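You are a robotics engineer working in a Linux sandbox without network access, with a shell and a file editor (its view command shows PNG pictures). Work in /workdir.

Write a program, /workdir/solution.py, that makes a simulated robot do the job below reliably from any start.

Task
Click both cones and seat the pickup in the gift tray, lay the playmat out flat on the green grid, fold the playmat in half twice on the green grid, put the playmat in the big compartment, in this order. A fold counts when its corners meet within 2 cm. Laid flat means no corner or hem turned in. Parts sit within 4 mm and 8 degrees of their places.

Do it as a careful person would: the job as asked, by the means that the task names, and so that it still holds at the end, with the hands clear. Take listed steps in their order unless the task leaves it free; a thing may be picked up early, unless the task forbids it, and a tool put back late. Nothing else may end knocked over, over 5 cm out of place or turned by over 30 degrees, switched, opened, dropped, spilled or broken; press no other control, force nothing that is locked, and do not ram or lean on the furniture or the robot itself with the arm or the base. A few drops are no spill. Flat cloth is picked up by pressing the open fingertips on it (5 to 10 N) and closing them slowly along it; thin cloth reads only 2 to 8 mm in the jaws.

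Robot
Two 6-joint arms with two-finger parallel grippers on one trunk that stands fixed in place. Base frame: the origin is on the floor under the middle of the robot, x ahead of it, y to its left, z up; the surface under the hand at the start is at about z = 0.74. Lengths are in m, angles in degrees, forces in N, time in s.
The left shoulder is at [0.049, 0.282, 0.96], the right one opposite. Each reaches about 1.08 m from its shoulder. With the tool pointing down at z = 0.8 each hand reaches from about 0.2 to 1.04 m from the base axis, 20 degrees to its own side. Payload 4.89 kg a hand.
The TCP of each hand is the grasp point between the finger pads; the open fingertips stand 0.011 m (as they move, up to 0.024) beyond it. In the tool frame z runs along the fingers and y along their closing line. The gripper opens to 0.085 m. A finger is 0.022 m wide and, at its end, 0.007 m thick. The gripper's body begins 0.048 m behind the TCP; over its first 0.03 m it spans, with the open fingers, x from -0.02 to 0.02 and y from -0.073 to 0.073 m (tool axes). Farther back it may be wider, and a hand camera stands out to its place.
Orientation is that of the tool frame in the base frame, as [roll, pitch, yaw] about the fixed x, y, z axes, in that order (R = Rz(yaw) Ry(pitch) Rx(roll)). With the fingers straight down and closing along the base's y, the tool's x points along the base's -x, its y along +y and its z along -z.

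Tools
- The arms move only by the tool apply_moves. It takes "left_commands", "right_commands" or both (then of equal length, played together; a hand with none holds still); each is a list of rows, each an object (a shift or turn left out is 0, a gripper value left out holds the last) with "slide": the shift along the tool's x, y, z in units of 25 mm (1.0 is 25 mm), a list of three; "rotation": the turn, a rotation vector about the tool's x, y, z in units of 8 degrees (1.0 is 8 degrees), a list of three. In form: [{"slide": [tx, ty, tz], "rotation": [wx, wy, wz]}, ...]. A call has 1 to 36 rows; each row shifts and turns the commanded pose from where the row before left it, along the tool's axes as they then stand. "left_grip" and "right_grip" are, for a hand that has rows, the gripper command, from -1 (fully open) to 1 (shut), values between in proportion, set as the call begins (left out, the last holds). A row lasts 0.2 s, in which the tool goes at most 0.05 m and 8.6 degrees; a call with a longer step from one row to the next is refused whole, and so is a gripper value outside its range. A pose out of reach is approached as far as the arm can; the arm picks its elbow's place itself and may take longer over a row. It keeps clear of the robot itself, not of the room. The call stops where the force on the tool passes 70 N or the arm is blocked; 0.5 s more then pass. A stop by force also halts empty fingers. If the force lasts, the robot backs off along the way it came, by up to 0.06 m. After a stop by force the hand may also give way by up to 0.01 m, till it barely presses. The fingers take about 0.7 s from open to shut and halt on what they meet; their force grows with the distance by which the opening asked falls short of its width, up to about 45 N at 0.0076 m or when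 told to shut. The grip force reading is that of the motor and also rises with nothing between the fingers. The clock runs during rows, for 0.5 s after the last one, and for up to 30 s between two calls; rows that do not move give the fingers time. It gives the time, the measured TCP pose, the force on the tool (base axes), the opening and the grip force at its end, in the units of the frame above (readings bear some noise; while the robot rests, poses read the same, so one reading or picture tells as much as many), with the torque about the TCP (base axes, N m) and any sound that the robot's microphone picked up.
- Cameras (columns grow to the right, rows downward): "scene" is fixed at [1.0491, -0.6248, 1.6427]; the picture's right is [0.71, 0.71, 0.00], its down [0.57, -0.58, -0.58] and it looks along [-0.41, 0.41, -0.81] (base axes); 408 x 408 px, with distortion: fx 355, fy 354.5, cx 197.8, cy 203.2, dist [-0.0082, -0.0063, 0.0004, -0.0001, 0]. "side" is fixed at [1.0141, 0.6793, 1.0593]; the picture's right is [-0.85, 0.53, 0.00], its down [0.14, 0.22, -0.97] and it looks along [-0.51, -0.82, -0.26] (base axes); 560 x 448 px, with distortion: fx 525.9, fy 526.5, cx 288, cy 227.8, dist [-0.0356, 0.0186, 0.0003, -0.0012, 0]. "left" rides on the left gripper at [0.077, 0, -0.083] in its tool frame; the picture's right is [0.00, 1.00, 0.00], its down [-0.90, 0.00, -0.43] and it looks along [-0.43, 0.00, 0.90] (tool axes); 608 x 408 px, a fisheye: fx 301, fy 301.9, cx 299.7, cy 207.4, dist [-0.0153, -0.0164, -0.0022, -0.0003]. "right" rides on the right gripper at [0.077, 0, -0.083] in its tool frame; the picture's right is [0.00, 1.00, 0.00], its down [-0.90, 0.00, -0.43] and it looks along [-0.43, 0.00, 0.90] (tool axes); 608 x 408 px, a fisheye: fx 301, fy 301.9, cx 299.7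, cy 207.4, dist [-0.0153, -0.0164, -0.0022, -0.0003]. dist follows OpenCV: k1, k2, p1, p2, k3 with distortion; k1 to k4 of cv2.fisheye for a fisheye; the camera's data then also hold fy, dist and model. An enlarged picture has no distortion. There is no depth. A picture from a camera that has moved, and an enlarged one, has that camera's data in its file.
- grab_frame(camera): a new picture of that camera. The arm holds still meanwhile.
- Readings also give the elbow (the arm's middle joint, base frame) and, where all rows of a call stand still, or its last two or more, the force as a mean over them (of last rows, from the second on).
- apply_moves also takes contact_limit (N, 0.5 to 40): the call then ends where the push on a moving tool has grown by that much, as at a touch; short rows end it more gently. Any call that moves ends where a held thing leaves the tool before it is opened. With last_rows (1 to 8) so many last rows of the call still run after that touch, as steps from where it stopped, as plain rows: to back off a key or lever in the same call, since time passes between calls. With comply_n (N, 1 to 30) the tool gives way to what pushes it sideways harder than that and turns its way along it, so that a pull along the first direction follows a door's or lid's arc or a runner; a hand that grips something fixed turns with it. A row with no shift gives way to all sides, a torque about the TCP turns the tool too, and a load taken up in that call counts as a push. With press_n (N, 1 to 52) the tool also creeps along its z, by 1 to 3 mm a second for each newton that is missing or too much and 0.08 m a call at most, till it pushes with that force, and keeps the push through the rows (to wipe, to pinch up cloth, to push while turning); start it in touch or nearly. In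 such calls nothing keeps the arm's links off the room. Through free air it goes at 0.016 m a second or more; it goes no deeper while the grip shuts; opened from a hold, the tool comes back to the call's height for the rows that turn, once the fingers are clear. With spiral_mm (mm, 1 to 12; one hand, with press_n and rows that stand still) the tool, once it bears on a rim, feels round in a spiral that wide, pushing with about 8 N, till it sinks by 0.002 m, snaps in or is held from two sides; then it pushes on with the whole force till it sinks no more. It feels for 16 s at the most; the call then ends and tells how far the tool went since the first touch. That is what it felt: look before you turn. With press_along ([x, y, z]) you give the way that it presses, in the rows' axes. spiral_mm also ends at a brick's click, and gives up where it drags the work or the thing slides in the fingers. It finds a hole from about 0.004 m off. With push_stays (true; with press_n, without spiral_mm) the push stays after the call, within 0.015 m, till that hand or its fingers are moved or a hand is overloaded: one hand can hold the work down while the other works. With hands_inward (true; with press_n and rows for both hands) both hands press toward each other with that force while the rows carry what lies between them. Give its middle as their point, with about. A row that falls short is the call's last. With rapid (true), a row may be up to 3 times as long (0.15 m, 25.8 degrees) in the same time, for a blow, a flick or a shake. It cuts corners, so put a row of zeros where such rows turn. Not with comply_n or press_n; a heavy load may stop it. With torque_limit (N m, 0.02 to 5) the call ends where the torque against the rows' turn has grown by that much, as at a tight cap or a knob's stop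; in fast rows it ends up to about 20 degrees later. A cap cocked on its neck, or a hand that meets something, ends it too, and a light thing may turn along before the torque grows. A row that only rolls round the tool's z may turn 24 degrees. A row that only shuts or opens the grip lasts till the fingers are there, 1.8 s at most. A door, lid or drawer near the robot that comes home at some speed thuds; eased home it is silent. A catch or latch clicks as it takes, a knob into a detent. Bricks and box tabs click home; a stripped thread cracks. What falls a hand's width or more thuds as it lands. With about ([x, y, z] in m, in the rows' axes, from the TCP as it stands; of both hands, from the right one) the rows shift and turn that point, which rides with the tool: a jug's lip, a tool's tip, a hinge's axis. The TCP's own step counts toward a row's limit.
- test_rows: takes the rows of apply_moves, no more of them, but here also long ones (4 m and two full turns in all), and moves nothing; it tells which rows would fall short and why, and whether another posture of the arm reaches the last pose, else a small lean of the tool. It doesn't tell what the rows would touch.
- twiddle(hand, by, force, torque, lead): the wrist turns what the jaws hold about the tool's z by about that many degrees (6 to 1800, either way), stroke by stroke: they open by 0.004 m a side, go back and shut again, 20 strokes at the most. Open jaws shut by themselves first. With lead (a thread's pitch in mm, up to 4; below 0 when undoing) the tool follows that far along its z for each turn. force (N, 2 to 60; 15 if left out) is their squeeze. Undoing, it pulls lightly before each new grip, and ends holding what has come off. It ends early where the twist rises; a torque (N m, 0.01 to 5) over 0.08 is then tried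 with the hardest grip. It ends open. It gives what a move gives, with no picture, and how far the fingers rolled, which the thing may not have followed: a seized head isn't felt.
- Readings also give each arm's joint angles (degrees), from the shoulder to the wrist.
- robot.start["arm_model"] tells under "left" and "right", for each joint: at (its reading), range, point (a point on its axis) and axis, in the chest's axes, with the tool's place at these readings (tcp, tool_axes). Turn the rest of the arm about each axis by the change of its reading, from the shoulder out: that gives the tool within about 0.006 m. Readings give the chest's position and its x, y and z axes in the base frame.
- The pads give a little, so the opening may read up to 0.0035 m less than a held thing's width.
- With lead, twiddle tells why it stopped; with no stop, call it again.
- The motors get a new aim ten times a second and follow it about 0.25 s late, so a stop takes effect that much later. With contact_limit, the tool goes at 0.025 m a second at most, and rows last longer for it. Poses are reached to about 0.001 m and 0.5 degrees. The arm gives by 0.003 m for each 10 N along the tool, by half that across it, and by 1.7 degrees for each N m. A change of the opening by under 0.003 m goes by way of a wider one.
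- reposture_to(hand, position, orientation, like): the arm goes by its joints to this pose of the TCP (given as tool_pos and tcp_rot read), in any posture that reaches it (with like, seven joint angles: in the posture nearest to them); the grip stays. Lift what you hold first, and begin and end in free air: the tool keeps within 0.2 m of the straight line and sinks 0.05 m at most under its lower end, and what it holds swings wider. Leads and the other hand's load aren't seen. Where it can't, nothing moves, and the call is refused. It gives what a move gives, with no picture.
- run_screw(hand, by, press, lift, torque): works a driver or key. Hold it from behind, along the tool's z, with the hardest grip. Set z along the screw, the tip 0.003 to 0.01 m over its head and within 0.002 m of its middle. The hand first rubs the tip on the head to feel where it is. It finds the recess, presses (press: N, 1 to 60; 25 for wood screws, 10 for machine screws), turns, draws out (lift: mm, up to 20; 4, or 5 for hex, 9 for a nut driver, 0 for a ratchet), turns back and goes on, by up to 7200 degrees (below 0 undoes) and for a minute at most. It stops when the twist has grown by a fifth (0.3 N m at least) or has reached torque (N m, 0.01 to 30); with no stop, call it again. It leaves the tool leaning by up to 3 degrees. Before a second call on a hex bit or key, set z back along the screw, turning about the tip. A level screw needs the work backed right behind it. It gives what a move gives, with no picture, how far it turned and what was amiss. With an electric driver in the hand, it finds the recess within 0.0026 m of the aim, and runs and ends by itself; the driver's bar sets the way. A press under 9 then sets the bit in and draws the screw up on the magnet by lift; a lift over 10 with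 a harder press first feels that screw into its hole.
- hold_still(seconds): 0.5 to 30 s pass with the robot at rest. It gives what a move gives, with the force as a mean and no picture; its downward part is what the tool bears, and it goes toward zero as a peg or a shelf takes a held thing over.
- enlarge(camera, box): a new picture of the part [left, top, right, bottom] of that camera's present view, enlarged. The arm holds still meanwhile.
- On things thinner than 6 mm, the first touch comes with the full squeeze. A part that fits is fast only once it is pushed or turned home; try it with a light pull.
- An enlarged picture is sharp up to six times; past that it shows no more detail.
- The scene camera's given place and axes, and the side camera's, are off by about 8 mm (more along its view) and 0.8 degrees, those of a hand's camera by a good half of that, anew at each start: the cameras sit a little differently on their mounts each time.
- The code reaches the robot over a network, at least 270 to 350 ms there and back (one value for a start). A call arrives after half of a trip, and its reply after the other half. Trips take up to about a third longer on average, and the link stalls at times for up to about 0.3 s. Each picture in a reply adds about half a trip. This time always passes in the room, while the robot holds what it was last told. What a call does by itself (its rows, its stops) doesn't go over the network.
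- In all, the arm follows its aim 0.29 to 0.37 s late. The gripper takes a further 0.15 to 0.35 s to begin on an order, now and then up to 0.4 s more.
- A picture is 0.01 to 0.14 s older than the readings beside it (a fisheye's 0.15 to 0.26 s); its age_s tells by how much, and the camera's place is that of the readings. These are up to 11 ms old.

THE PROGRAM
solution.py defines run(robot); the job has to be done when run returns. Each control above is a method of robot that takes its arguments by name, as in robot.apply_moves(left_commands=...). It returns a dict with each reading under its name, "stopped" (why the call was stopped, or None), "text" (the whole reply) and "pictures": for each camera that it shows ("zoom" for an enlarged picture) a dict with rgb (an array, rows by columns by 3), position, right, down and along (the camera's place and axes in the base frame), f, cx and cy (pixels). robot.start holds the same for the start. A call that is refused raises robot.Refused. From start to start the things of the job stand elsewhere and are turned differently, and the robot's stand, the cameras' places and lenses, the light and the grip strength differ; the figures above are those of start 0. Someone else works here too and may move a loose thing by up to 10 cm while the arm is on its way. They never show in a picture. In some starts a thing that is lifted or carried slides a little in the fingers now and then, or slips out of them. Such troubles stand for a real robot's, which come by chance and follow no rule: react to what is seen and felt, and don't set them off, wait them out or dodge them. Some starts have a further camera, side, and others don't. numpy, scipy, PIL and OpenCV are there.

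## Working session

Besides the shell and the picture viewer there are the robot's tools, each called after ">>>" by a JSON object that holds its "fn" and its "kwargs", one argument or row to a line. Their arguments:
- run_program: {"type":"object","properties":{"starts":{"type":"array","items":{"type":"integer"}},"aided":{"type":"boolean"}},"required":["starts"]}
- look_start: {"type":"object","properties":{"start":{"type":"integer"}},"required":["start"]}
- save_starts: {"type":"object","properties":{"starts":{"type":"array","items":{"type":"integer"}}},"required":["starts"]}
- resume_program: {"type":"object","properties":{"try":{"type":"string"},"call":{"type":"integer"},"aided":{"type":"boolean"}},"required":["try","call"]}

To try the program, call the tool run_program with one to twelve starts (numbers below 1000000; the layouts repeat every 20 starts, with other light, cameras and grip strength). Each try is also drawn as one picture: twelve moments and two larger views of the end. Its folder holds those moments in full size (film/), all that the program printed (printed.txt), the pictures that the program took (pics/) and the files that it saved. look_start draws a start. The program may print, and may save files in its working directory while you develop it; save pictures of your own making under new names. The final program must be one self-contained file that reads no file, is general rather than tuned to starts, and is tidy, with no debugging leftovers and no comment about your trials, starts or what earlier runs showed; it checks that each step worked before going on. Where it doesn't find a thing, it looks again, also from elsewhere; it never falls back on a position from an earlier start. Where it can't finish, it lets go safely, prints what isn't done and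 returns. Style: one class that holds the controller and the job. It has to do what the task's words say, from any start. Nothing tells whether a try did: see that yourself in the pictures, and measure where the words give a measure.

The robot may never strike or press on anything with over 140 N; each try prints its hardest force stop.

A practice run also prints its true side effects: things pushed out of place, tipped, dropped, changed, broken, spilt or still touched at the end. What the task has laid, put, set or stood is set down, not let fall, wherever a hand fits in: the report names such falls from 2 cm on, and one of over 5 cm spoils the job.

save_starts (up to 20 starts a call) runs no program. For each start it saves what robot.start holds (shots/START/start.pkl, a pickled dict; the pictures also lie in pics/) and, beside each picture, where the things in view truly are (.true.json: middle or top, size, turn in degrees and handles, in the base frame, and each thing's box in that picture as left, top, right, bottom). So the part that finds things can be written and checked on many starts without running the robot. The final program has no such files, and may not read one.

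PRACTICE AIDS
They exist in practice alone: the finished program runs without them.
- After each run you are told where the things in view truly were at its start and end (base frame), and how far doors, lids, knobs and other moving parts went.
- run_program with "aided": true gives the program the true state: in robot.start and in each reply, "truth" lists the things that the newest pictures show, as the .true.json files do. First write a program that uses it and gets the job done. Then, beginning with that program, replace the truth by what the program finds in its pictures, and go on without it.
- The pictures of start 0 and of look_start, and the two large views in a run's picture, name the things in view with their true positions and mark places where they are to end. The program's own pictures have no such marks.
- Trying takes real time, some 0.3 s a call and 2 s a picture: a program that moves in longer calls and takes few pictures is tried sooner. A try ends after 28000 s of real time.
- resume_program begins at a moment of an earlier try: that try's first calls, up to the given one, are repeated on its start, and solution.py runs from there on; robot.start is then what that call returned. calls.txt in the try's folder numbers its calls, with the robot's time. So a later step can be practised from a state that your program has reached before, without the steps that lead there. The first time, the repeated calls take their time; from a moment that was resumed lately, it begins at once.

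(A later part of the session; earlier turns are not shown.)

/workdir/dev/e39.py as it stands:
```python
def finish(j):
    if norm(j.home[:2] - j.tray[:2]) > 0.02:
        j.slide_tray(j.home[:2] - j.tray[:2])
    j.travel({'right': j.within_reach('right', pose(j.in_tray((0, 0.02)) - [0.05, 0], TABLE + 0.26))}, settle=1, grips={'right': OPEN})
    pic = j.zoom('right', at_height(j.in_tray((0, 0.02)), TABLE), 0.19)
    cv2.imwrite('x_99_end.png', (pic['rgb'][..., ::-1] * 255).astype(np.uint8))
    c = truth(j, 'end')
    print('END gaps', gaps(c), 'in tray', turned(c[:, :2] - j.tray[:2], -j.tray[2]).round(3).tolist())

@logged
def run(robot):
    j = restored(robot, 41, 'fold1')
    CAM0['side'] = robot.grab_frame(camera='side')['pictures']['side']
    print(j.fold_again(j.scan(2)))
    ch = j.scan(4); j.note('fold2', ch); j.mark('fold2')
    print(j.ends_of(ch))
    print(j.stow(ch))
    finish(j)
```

```bash
cd /workdir; wc -l src/* dev/tail.py dev/e39.py dev/e35.py dev/build.sh; cat dev/build.sh; cat src/a_head.py src/b_motion.py
```

```text
   335 src/a_head.py
   248 src/b_motion.py
   214 src/c_survey.py
   387 src/d_parts.py
   100 src/e_matview.py
   596 src/f_mat.py
   195 dev/tail.py
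    18 dev/e39.py
    46 dev/e35.py
     2 dev/build.sh
  2141 total
#!/bin/bash
cd /workdir; cat src/[a-y]_*.py dev/tail.py dev/draw.py "$@" > solution.py; python3 -m py_compile solution.py
"""Packs the road gift set: cones and pickup into the gift tray, then the playmat, laid flat and folded twice.

Hand poses are vectors [x, y, z, yaw, tilt_x, tilt_y]: fingers down, turned by yaw about the vertical and then
tilted by the rotation vector (tilt_x, tilt_y, 0).  At yaw 0 the jaws close along y and the camera looks ahead.
"""
import itertools
import math

import cv2
import numpy as np
from scipy import ndimage
from scipy.optimize import least_squares
from scipy.spatial.transform import Rotation

HANDS = ('left', 'right')
SIDE = {'left': 1, 'right': -1}
TABLE = 0.74
TRAVEL = TABLE + 0.14
OPEN = 0.085

GRID = np.array([0.42, 0.46])
GRID_CELLS = (8, 9)
GRID_MARGIN = 0.01      # From the grid to the table's near edge.
TRAY = np.array([0.24, 0.31])
TRAY_RIM = 0.035
TRAY_WALL = 0.003
INSERT_TOP = TABLE + 0.030
INSERT_Y = -0.1135
INSERT_DEPTH = 0.077
PEG_X = 0.0778
PEG_HEIGHT = 0.011
POCKET = np.array([0.070, 0.036])
POCKET_DEPTH = 0.008
COMPARTMENT = np.array([0.234, 0.227])
COMPARTMENT_Y = 0.038
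TRAY_FLOOR = 0.004

MAT = np.array([0.355, 0.297])
LAYER = 0.002
MAP_STEP = 0.001

SHUT_TIP = 0.024
PINCH = 0.044           # Opening with which cloth is pinched up.
PINCH_DEPTH = 0.020     # From the hem to the middle of the pinch, so that the outer finger stands just off the cloth.
PINCH_INSET = 0.024     # From a corner along the hem to the middle of the pinch.
HEM_LEAD = 0.026        # How far ahead of the fingertips a pinched hem comes to lie.
HANG = 0.385            # Height from which the mat hangs free.

# Hue range (degrees), least saturation and least value of each colour.
COLOURS = {
    'orange': (9, 36, 0.42, 0.22),
    'shaded orange': (2, 36, 0.33, 0.06),
    'yellow': (38, 75, 0.28, 0.28),
    'lime': (75, 132, 0.17, 0.15),
    'road': (190, 275, 0.07, 0.18),
    'teal': (138, 180, 0.20, 0.18),
    'blue': (195, 235, 0.42, 0.15),
    'bluish': (200, 232, 0.20, 0.30),
}


def ring(radius, z, count=48):
    a = np.linspace(0, 2 * math.pi, count, endpoint=False)
    return np.stack([radius * np.cos(a), radius * np.sin(a), np.full(count, z)], 1)


def block(xs, ys, zs):
    return np.array(list(itertools.product(xs, ys, zs)), float)


# Points whose convex hull is the outline of a thing, in its own frame (origin under its middle).
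CONE = np.vstack([ring(0.0129, 0.0005), ring(0.0129, 0.003), ring(0.0035, 0.039)])
CONE_TAPER = 0.31
ROOF = block((-0.0054, 0.0106), (-0.0121, 0.0121), (0.0268,))
PICKUP = np.vstack([block((-0.0321, 0.0321), (-0.0137, 0.0137), (0.006, 0.013)),
                    block((-0.0319, -0.008), (-0.0129, 0.0129), (0.0215,)), ROOF])
SHAPE = {'cone': CONE, 'pickup': PICKUP}
TRAY_BOX = block((-TRAY[0] / 2, TRAY[0] / 2), (-TRAY[1] / 2, TRAY[1] / 2), (0.0, TRAY_RIM))


def toppled(points, turn, tip):
    """A model turned about the vertical, tipped toward its +x and laid on the ground with its middle over the origin."""
    points = Rotation.from_euler('zy', [turn, tip], degrees=True).apply(points)
    return points - [*(points.min(0) + points.max(0))[:2] / 2, points[:, 2].min()]


FALLEN = {'cone': [toppled(CONE, 0, 104.6)],
          'pickup': [toppled(PICKUP, *way) for way in ((90, 90), (-90, 90), (90, 180), (0, 90), (180, 90))]}


def heading(degrees):
    return np.array([math.cos(math.radians(degrees)), math.sin(math.radians(degrees))])


def bearing(vector):
    return math.degrees(math.atan2(vector[1], vector[0]))


def turned(points, degrees):
    c, s = heading(degrees)
    return np.asarray(points, float) @ np.array([[c, s], [-s, c]])


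def wrap(degrees, period=360):
    return (degrees + period / 2) % period - period / 2


def norm(vector):
    return np.linalg.norm(vector, axis=-1)


def cross(a, b):
    return a[..., 0] * b[..., 1] - a[..., 1] * b[..., 0]


def rectangle(frame, size):
    """Corners, counter-clockwise, of a rectangle whose middle and turn are frame = (x, y, yaw)."""
    return frame[:2] + turned(np.array([[-1, -1], [1, -1], [1, 1], [-1, 1]]) * np.asarray(size) / 2, frame[2])


def outside(frame, size, points):
    """How far points lie outside such a rectangle (below 0 inside it)."""
    d = np.abs(turned(np.asarray(points)[..., :2] - frame[:2], -frame[2])) - np.asarray(size) / 2
    return norm(np.maximum(d, 0)) + np.minimum(d.max(-1), 0)


def spin(yaw):
    return Rotation.from_euler('z', yaw, degrees=True)


def pose(xy, z, yaw=0.0, tilt=(0.0, 0.0)):
    return np.array([xy[0], xy[1], z, yaw, tilt[0], tilt[1]], float)


def attitude(p):
    return Rotation.from_rotvec([p[4], p[5], 0], degrees=True) * Rotation.from_euler('yz', [180, p[3]], degrees=True)


def pose_of(position, turn):
    fingers = turn.apply([0, 0, 1])
    axis = np.cross([0, 0, -1], fingers)
    tilt = axis / max(norm(axis), 1e-9) * math.degrees(math.atan2(norm(axis), -fingers[2]))
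    upright = Rotation.from_rotvec(-tilt, degrees=True) * turn
    return np.array([*position, bearing(upright.apply([-1, 0, 0])), *tilt[:2]])


def leaning(p, way, degrees):
    """An upright pose leant about its shut fingertips, so that the fingers point toward a compass direction."""
    x, y = heading(way)
    leant = p + [0, 0, 0, 0, degrees * y, -degrees * x]
    leant[:3] += attitude(p).apply([0, 0, SHUT_TIP]) - attitude(leant).apply([0, 0, SHUT_TIP])
    return leant


def slanted(tip, way, side, lean, splay=0, opening=0):
    """A pose whose jaws close across a hem that faces away from a direction, with the camera on one side (1: left).

    The fingers point in that direction by lean and toward the other side by splay; tip places the rear fingertip.
    """
    x, y = heading(way)
    upright = attitude(leaning(pose((0, 0), 0, way - 90 * side), way - 90 * side, splay))
    turn = Rotation.from_rotvec(lean * np.array([y, -x, 0]), degrees=True) * upright
    return pose_of(tip - turn.apply([0, side * opening / 2, tip_length(opening)]), turn)


def tip_length(width):
    """How far the fingertips stand beyond the TCP at this opening."""
    return SHUT_TIP - 0.013 * (max(width - 0.01, 0) / 0.075) ** 2


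def gripper_blocks(width):
    """Convex pieces, in the tool frame, that cover the gripper at this opening."""
    tip, half = tip_length(width), width / 2
    pieces = [block((-0.02, 0.02), (-0.03, 0.03), (-0.048, -0.06))]
    for side in (-1, 1):
        pad = np.vstack([block((-0.0115, 0.0115), (half - 0.0005, half + 0.009), (tip + 0.0005,)),
                         block((-0.0115, 0.0115), (half - 0.0005, half + 0.016), (tip - 0.02, tip - 0.04))])
        links = np.vstack([block((-0.018, 0.018), (half, half + 0.02), (tip - 0.036,)),
                           block((-0.012, 0.012), (half + 0.034,), (tip - 0.04,)),
                           block((-0.018, 0.018), (0.008, 0.045), (-0.06,))])
        pieces += [pad * [1, side, 1], links * [1, side, 1]]
    return pieces


def gripper_balls(p):
    """Middles and radii of balls that cover the gripper, its camera and the wrist at this pose."""
    balls = np.array([(0, 0.02, 0.01, 0.012), (0, -0.02, 0.01, 0.012), (0, 0.038, -0.035, 0.024), (0, -0.038, -0.035, 0.024),
                      (0.08, 0, -0.09, 0.028), (-0.046, 0, -0.115, 0.022),
                      *[(0, 0, -back, 0.043) for back in (0.07, 0.11, 0.15, 0.19, 0.24, 0.27)]])
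    return p[:3] + attitude(p).apply(balls[:, :3]), balls[:, 3]


def project(pic, points):
    x, y, z = np.moveaxis((np.asarray(points, float) - pic['position']) @ pic['axes'], -1, 0)
    if pic['dist'] is None:
        scale = 1 / np.maximum(z, 1e-6)
    else:
        r = np.hypot(x, y) + 1e-12
        angle = np.arctan2(r, z)
        scale = np.where(angle < 1.03, angle * np.polyval([*pic['dist'][::-1], 1], angle ** 2), 1e3) / r
    return np.stack([x, y], -1) * scale[..., None] * pic['focus'] + pic['centre']


def on_plane(pic, pixels, z=TABLE):
    """Where the rays of these pixels meet the level plane at height z."""
    xy = (np.asarray(pixels, float) - pic['centre']) / pic['focus']
    if pic['dist'] is not None:
        bent = angle = norm(xy) + 1e-12
        for _ in range(6):
            angle = bent / np.polyval([*pic['dist'][::-1], 1], angle ** 2)
        xy = xy * (np.tan(np.minimum(angle, 1.5)) / bent)[..., None]
    rays = np.concatenate([xy, np.ones_like(xy[..., :1])], -1) @ pic['axes'].T
    return pic['position'][:2] + rays[..., :2] * ((z - pic['position'][2]) / np.minimum(rays[..., 2], -1e-3))[..., None]


def at_height(xy, z):
    xy = np.asarray(xy, float)
    return np.concatenate([xy[..., :2], np.full(xy.shape[:-1] + (1,), z)], -1)


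def lattice(frame, size, step):
    """Table points that cover a rectangle, as an array [along its x, along its y, 2]."""
    u, v = (np.arange(-round(s / step / 2), round(s / step / 2) + 1) * step for s in size)
    return frame[:2] + turned(np.stack(np.meshgrid(u, v, indexing='ij'), -1), frame[2])


def sample(pic, image, points):
    uv = project(pic, points).astype(np.float32)
    return cv2.remap(image.astype(np.float32), uv[..., 0], uv[..., 1], cv2.INTER_LINEAR)


def colour(pic, name):
    low, high, saturation, value = COLOURS[name]
    h, s, v = np.moveaxis(pic['hsv'], -1, 0)
    return (h > low) & (h < high) & (s > saturation) & (v > value)


def disc(radius):
    return cv2.getStructuringElement(cv2.MORPH_ELLIPSE, (2 * int(radius) + 1,) * 2)


def grown(mask, radius):
    return cv2.dilate(mask.astype(np.uint8), disc(radius)) > 0


def shrunk(mask, radius):
    return cv2.erode(mask.astype(np.uint8), disc(radius)) > 0


def cleaned(mask, radius):
    return grown(shrunk(mask, radius), radius)


def patches(mask, gap, least):
    """The parts of a mask that lie over gap pixels apart and have at least so many pixels, largest first."""
    labels, count = ndimage.label(grown(mask, gap / 2))
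    sizes = np.bincount(labels[mask], minlength=count + 1)
    return [mask & (labels == k) for k in np.argsort(-sizes) if k and sizes[k] >= least]


def outline(mask):
    contours, _ = cv2.findContours(mask.astype(np.uint8), cv2.RETR_EXTERNAL, cv2.CHAIN_APPROX_NONE)
    return np.vstack([c[:, 0] for c in contours]).astype(float)


def read(chart, name, points):
    """A chart's mask at these table points."""
    index = np.clip(np.round((points - chart['points'][0, 0]) / MAP_STEP).astype(int), 0, np.array(chart[name].shape) - 1)
    return chart[name][index[..., 0], index[..., 1]]


def rim_of(chart, mask):
    """The outline of a patch of a chart, counter-clockwise, as table points one map step apart."""
    rim = chart['points'][0, 0] + outline(mask)[:, ::-1] * MAP_STEP
    if cross(rim, np.roll(rim, -1, 0)).sum() < 0:
        rim = rim[::-1]
    rim = ndimage.gaussian_filter1d(rim, 1.5, axis=0, mode='wrap')
    run = np.append(0, np.cumsum(norm(np.diff(rim, axis=0))))
    return np.stack([np.interp(np.arange(0, run[-1], MAP_STEP), run, values) for values in rim.T], 1)


def silhouette(pic, points):
    mask = np.zeros(pic['rgb'].shape[:2], np.uint8)
    pixels = project(pic, points)
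    pixels = pixels[np.abs(pixels).max(1) < 2e4]
    if len(pixels) > 2:
        cv2.fillConvexPoly(mask, cv2.convexHull(pixels.round().astype(np.int32)), 1)
    return mask > 0


def fit_outline(pic, shapes, place, turn, free, noise=0.0004):
    """Shifts and turns a model till its convex outlines match those of the masks in shapes = [(mask, points)].

    free lists the degrees of freedom: 0 to 2 shift along, 3 to 5 turn about, the model's own axes.
    Gives the place, the turn and the mean misfit in metres.
    """
    eye, level = pic['position'], place[2]
    ways = ring(1, 0, 72)[:, :2].T
    seen, clear = [], []
    for mask, _ in shapes:
        pixels = outline(mask)
        extents = on_plane(pic, pixels, level) @ ways
        u, v = pixels[extents.argmax(0)].astype(int).T
        seen.append(extents.max(0))
        clear.append(~pic['hidden'][v, u])
    clear = np.concatenate(clear)

    def moved(values):
        step = np.zeros(6)
        step[list(free)] = values
        return place + turn.apply(step[:3]), turn * Rotation.from_rotvec(step[3:] * 20)

    def misfit(values):
        p, r = moved(values)
        rays = [r.apply(points) + p - eye for _, points in shapes]
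        excess = np.concatenate([((eye[:2] + ray[:, :2] * ((level - eye[2]) / ray[:, 2:])) @ ways).max(0) - extent
                                 for ray, extent in zip(rays, seen)]) / noise
        return np.append(np.where(clear, excess, np.minimum(excess, 0)), values * 30)

    values = np.zeros(len(free))
    for loss in ('soft_l1', 'cauchy'):
        values = least_squares(misfit, values, loss=loss, x_scale=0.001, max_nfev=40).x
    errors = np.minimum(np.abs(misfit(values)[:len(clear)]), 15) * noise
    return *moved(values), errors.sum() / clear.sum() if clear.mean() > 0.3 else 1.0


def yaw_of(turn):
    return bearing(turn.apply([1, 0, 0]))


def require(condition, problem):
    if not condition:
        raise RuntimeError(problem)


class GiftSetPacker:
    """The controller of both arms and their cameras, and the job that they do."""

    def __init__(self, robot):
        self.robot = robot
        self.reading = robot.start
        self.mount = {hand: np.zeros(6) for hand in HANDS}
        self.gain = {hand: np.ones(3) for hand in HANDS}
        self.camera = {}
        chest = np.array(robot.start['chest position'])
        self.base = {hand: chest + robot.start['arm_model'][hand]['point'][0] for hand in HANDS}
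        self.aim = {hand: self.measured(hand) for hand in HANDS}
        self.slipped = False
        self.grid = None
        self.tray = None
        self.loose = {}
        self.seated = []
        self.room = None
        self.clutter = None

    # ------------------------------------------------------------------ arms

    def measured(self, hand):
        turn = Rotation.from_euler('xyz', self.reading[hand + '_tcp_rot'], degrees=True)
        now = pose_of(self.reading[hand + '_tool_pos'], turn)
        now[3] = self.easiest_yaw(hand, now) + wrap(now[3] - self.easiest_yaw(hand, now))
        return now

    def width(self, hand):
        return self.reading[hand + '_gripper_width']

    def wrist(self, hand, p):
        """Where the wrist's middle joint is at this pose, and the level direction of the arm's plane."""
        fingers = attitude(p).apply([0, 0, 1])
        flange = p[:3] - 0.242 * fingers
        span = flange - self.base[hand]
        ahead = np.append(heading(bearing(span) + SIDE[hand] * math.degrees(math.asin(min(0.134 / norm(span[:2]), 1)))), 0)
        link = np.cross(fingers, [-ahead[1], ahead[0], 0])
        return flange - 0.1 * link / norm(link), ahead

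    def slack(self, hand, p):
        """How much farther the arm could stretch at this pose (below 0: out of reach)."""
        joint, ahead = self.wrist(hand, p)
        span = joint - self.base[hand]
        return 0.812 - math.hypot(span @ ahead, span[2])

    def easiest_yaw(self, hand, p):
        return bearing(p[:2] - self.base[hand][:2]) + 10 * SIDE[hand]

    def can_turn(self, hand, p):
        return abs(p[3] - self.easiest_yaw(hand, p)) < 160

    def eased(self, hand, p):
        """The pose with the fingers leaning, about their tips, away from the arm's base as far as the reach needs."""
        for lean in range(0, 41, 2):
            eased = leaning(p, bearing(p[:2] - self.base[hand][:2]), lean)
            if self.slack(hand, eased) > 0.012:
                break
        return eased

    def within_reach(self, hand, p):
        """The pose drawn toward the arm's base as far as the reach needs."""
        p = p.copy()
        while self.slack(hand, p) < 0.01:
            p[:2] += 0.02 * (self.base[hand][:2] - p[:2])
        return p

    def clearance(self, poses):
        """The gap between the two hands and wrists at these poses (hand -> pose)."""
        balls = []
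        for hand, p in poses.items():
            middles, radii = gripper_balls(p)
            joint, ahead = self.wrist(hand, p)
            outward = SIDE[hand] * np.array([-ahead[1], ahead[0], 0])
            links = [(joint + middles[-2]) / 2, joint - 0.02 * outward, joint + 0.04 * outward, joint + 0.1 * outward]
            balls.append((np.vstack([middles, links]), np.append(radii, [0.043] * 4)))
        (a, r), (b, s) = balls
        return (norm(a[:, None] - b) - r[:, None] - s).min()

    def margin(self, steps):
        """The least room, in reach and between the hands, over a list of poses (hand -> pose); below 0 they can't be taken."""
        room = [self.slack(hand, p) if self.can_turn(hand, p) else -1 for step in steps for hand, p in step.items()]
        return min(room + [self.clearance(step) for step in steps if len(step) == 2])

    def rows(self, hand, path):
        """The rows that take a hand from its present aim through these poses."""
        return [{'slide': (attitude(a).inv().apply(b[:3] - a[:3]) / 0.025).tolist(),
                 'rotation': ((attitude(a).inv() * attitude(b)).as_rotvec(degrees=True) / 8).round(9).tolist()}
                for a, b in zip([self.aim[hand], *path], path)]

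    def reachable(self, steps):
        """Whether the arms can go through a list of poses (hand -> pose) without meeting the robot itself."""
        commands = {hand + '_commands': self.rows(hand, [step[hand] for step in steps]) for hand in steps[0]}
        return self.margin(steps) > 0 and 'fall short' not in self.robot.test_rows(**commands)['text']

    def send(self, paths, grips=None, **options):
        """Plays one call: paths holds for each hand the poses at which its rows end."""
        for hand, path in paths.items():
            options[hand + '_commands'] = self.rows(hand, path)
            if grips and hand in grips:
                options[hand + '_grip'] = float(np.clip(1 - 2 * grips[hand] / OPEN, -1, 1))
        self.reading = self.robot.apply_moves(**options)
        arrived = not self.reading['stopped']
        self.slipped = not arrived and 'left the tool' in self.reading['stopped']
        if self.slipped:
            self.log('SLIP', self.reading['stopped'])
            self.reading = dict(self.robot.hold_still(seconds=0.8), stopped=self.reading['stopped'])
        for hand, path in paths.items():
            now = self.measured(hand)
            lost = self.reading['stopped'] or 'press_n' in options or norm(now[:3] - path[-1][:3]) > 0.025
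            self.aim[hand] = now if lost else path[-1]
            arrived = arrived and not lost
            if lost and not self.reading['stopped'] and 'press_n' not in options: self.say('SHORT %s' % path[-1].round(3), hand)
        return arrived

    def move(self, routes, speed=0.22, grips=None, settle=0, **options):
        """Takes the hands together through their waypoints (routes: hand -> poses); tells whether they got there."""
        paths = {hand: [] for hand in routes}
        here = {hand: self.aim[hand] for hand in routes}
        for leg in zip(*routes.values()):
            goal = dict(zip(routes, leg))
            change = [goal[hand] - here[hand] for hand in routes]
            count = max(math.ceil(max(norm(d[:3]) / (0.2 * speed), (abs(d[3]) + norm(d[4:])) / 8.4, 1e-6)) for d in change)
            for hand in routes:
                paths[hand] += list(np.linspace(here[hand], goal[hand], count + 1)[1:])
            here = goal
        paths = {hand: path + path[-1:] * settle for hand, path in paths.items()}
        for first in range(0, len(next(iter(paths.values()))), 36):
            if not self.send({hand: path[first:first + 36] for hand, path in paths.items()}, grips, **options):
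                return False
            grips = None
        if settle >= 2:
            self.aim.update({hand: self.measured(hand) for hand in routes})
        return True

    def follow(self, steps, **options):
        """Takes the hands through a list of poses (hand -> pose)."""
        return self.move({hand: [step[hand] for step in steps] for hand in steps[0]}, **options)

    def go(self, hand, *route, grip=None, **options):
        return self.move({hand: route}, grips=None if grip is None else {hand: grip}, **options)

    def home_in(self, hand, goal):
        """A short, exact move: goes on till the measured place is within half a millimetre of the goal."""
        for _ in range(3):
            self.go(hand, goal, speed=0.06, settle=2)
            if norm(self.measured(hand)[:2] - goal[:2]) < 0.0005:
                break

    def heard(self, sound):
        return any(line.startswith('heard') and sound in line for line in self.reading['text'].splitlines())

    def raised(self, hand, by):
        return self.aim[hand] + [0, 0, by, 0, 0, 0]

    def rest(self, hands, rows=1, grip=None, **options):
        grips = None if grip is None else dict.fromkeys(hands, grip)
        return self.send({hand: [self.aim[hand]] * rows for hand in hands}, grips, **options)

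    def route(self, hand, goal, height=TRAVEL):
        """Waypoints to a goal: up to a safe height, across and down."""
        up, over = self.aim[hand].copy(), goal.copy()
        up[2], over[2] = max(up[2], height), max(over[2], height)
        return [up, over, goal]

    def travel(self, goals, height=TRAVEL, **options):
        """Takes hands over all things to their goals (hand -> pose); a lone hand first has the other make way."""
        if len(goals) == 1:
            self.make_way(*next(iter(goals.items())))
        for _ in range(3):
            if self.move({hand: self.route(hand, goal, height) for hand, goal in goals.items()}, **options) or self.slipped:
                return
        require(False, 'an arm could not get where it had to go')

    def parking(self, hand):
        return pose((0.42, 0.50 * SIDE[hand]), TABLE + 0.28)

    def make_way(self, hand, goal):
        other = 'left' if hand == 'right' else 'right'
        farthest = min(SIDE[hand] * goal[1], SIDE[hand] * self.aim[hand][1])
        if SIDE[hand] * self.aim[other][1] > farthest - 0.36:
            aside = self.parking(other)
            aside[1] = SIDE[other] * max(0.50, 0.38 - farthest)
            self.go(other, *self.route(other, aside))

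    def feel_down(self, hand, depth, force=3.0, speed=0.02):
        """Lowers the hand by depth at the most; tells whether it touched something on the way."""
        self.go(hand, self.raised(hand, -depth), speed=speed, contact_limit=force)
        return bool(self.reading['stopped'])

    # --------------------------------------------------------------- cameras

    def mounted(self, pic, mount):
        """The picture with its camera's place corrected by a shift and turn in the camera's own axes."""
        return dict(pic, position=pic['given_position'] + pic['given_axes'] @ mount[:3],
                    axes=pic['given_axes'] @ Rotation.from_rotvec(mount[3:]).as_matrix())

    def develop(self, hand, raw):
        rgb = np.clip(raw['rgb'] * (self.gain[hand] / 255), 0, 1).astype(np.float32)
        fisheye = raw.get('model') == 'fisheye'
        pic = {'hand': hand, 'rgb': rgb,
               'hsv': cv2.cvtColor(cv2.GaussianBlur(rgb, (0, 0), 0.7), cv2.COLOR_RGB2HSV),
               'given_position': np.array(raw['position'], float),
               'given_axes': Rotation.from_matrix(np.stack([raw['right'], raw['down'], raw['along']], 1)).as_matrix(),
               'focus': np.array([raw['f'], raw.get('fy', raw['f'])]), 'centre': np.array([raw['cx'], raw['cy']]),
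               'dist': np.array(raw['dist']) if fisheye else None}
        pic = self.mounted(pic, self.mount[hand])
        pic['hidden'] = self.hidden(hand, pic)
        return pic

    def hidden(self, hand, pic):
        """The pixels in which the gripper, or the edge of the view, may hide something."""
        mask = np.ones(pic['rgb'].shape[:2], bool)
        mask[2:-2, 2:-2] = False
        if pic['dist'] is not None:
            v, u = np.indices(mask.shape)
            mask[np.hypot(u - pic['centre'][0], v - pic['centre'][1]) > 0.96 * pic['focus'][0]] = True
        now = self.measured(hand)
        for piece in gripper_blocks(self.width(hand)):
            points = np.vstack([piece + (other - piece) * share for other in piece for share in (0, 0.25, 0.5)])
            mask |= silhouette(pic, now[:3] + attitude(now).apply(points))
        return grown(mask, 4)

    def look(self, hand):
        return self.develop(hand, self.robot.grab_frame(camera=hand)['pictures'][hand])

    def zoom(self, hand, point, radius):
        """An enlarged picture of what lies within radius of a point."""
        now, view = self.measured(hand), self.mounted(self.camera[hand], self.mount[hand])
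        view.update(position=now[:3] + attitude(now).apply(view['position']), axes=attitude(now).as_matrix() @ view['axes'])
        half = float(np.clip(view['focus'][0] * radius / norm(point - view['position']), 40, 170))
        u, v = np.clip(project(view, point), half, view['size'] - half)
        reply = self.robot.enlarge(camera=hand, box=[int(u - half), int(v - half), int(u + half), int(v + half)])
        return self.develop(hand, reply['pictures']['zoom'])

    def set_up_cameras(self):
        """Notes how each camera rides on its hand, and sets its colour gains so that the table top comes out grey."""
        table = at_height(lattice(np.array([0.75, 0, 0]), (0.5, 1.6), 0.005), TABLE)
        for hand in HANDS:
            pic = self.develop(hand, self.robot.start['pictures'][hand])
            rgb = sample(pic, pic['rgb'], table)[sample(pic, pic['hidden'], table) == 0]
            white = np.median(rgb[rgb.min(1) >= np.percentile(rgb.min(1), 75)], 0)
            self.gain[hand] = white.min() / white
            back = attitude(self.aim[hand]).inv()
            self.camera[hand] = {'given_position': back.apply(pic['given_position'] - self.aim[hand][:3]),
                                 'given_axes': back.as_matrix() @ pic['given_axes'], 'size': np.array(pic['rgb'].shape[1::-1]),
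                                 **{key: pic[key] for key in ('focus', 'centre', 'dist')}}
        return [self.develop(hand, self.robot.start['pictures'][hand]) for hand in HANDS]
```

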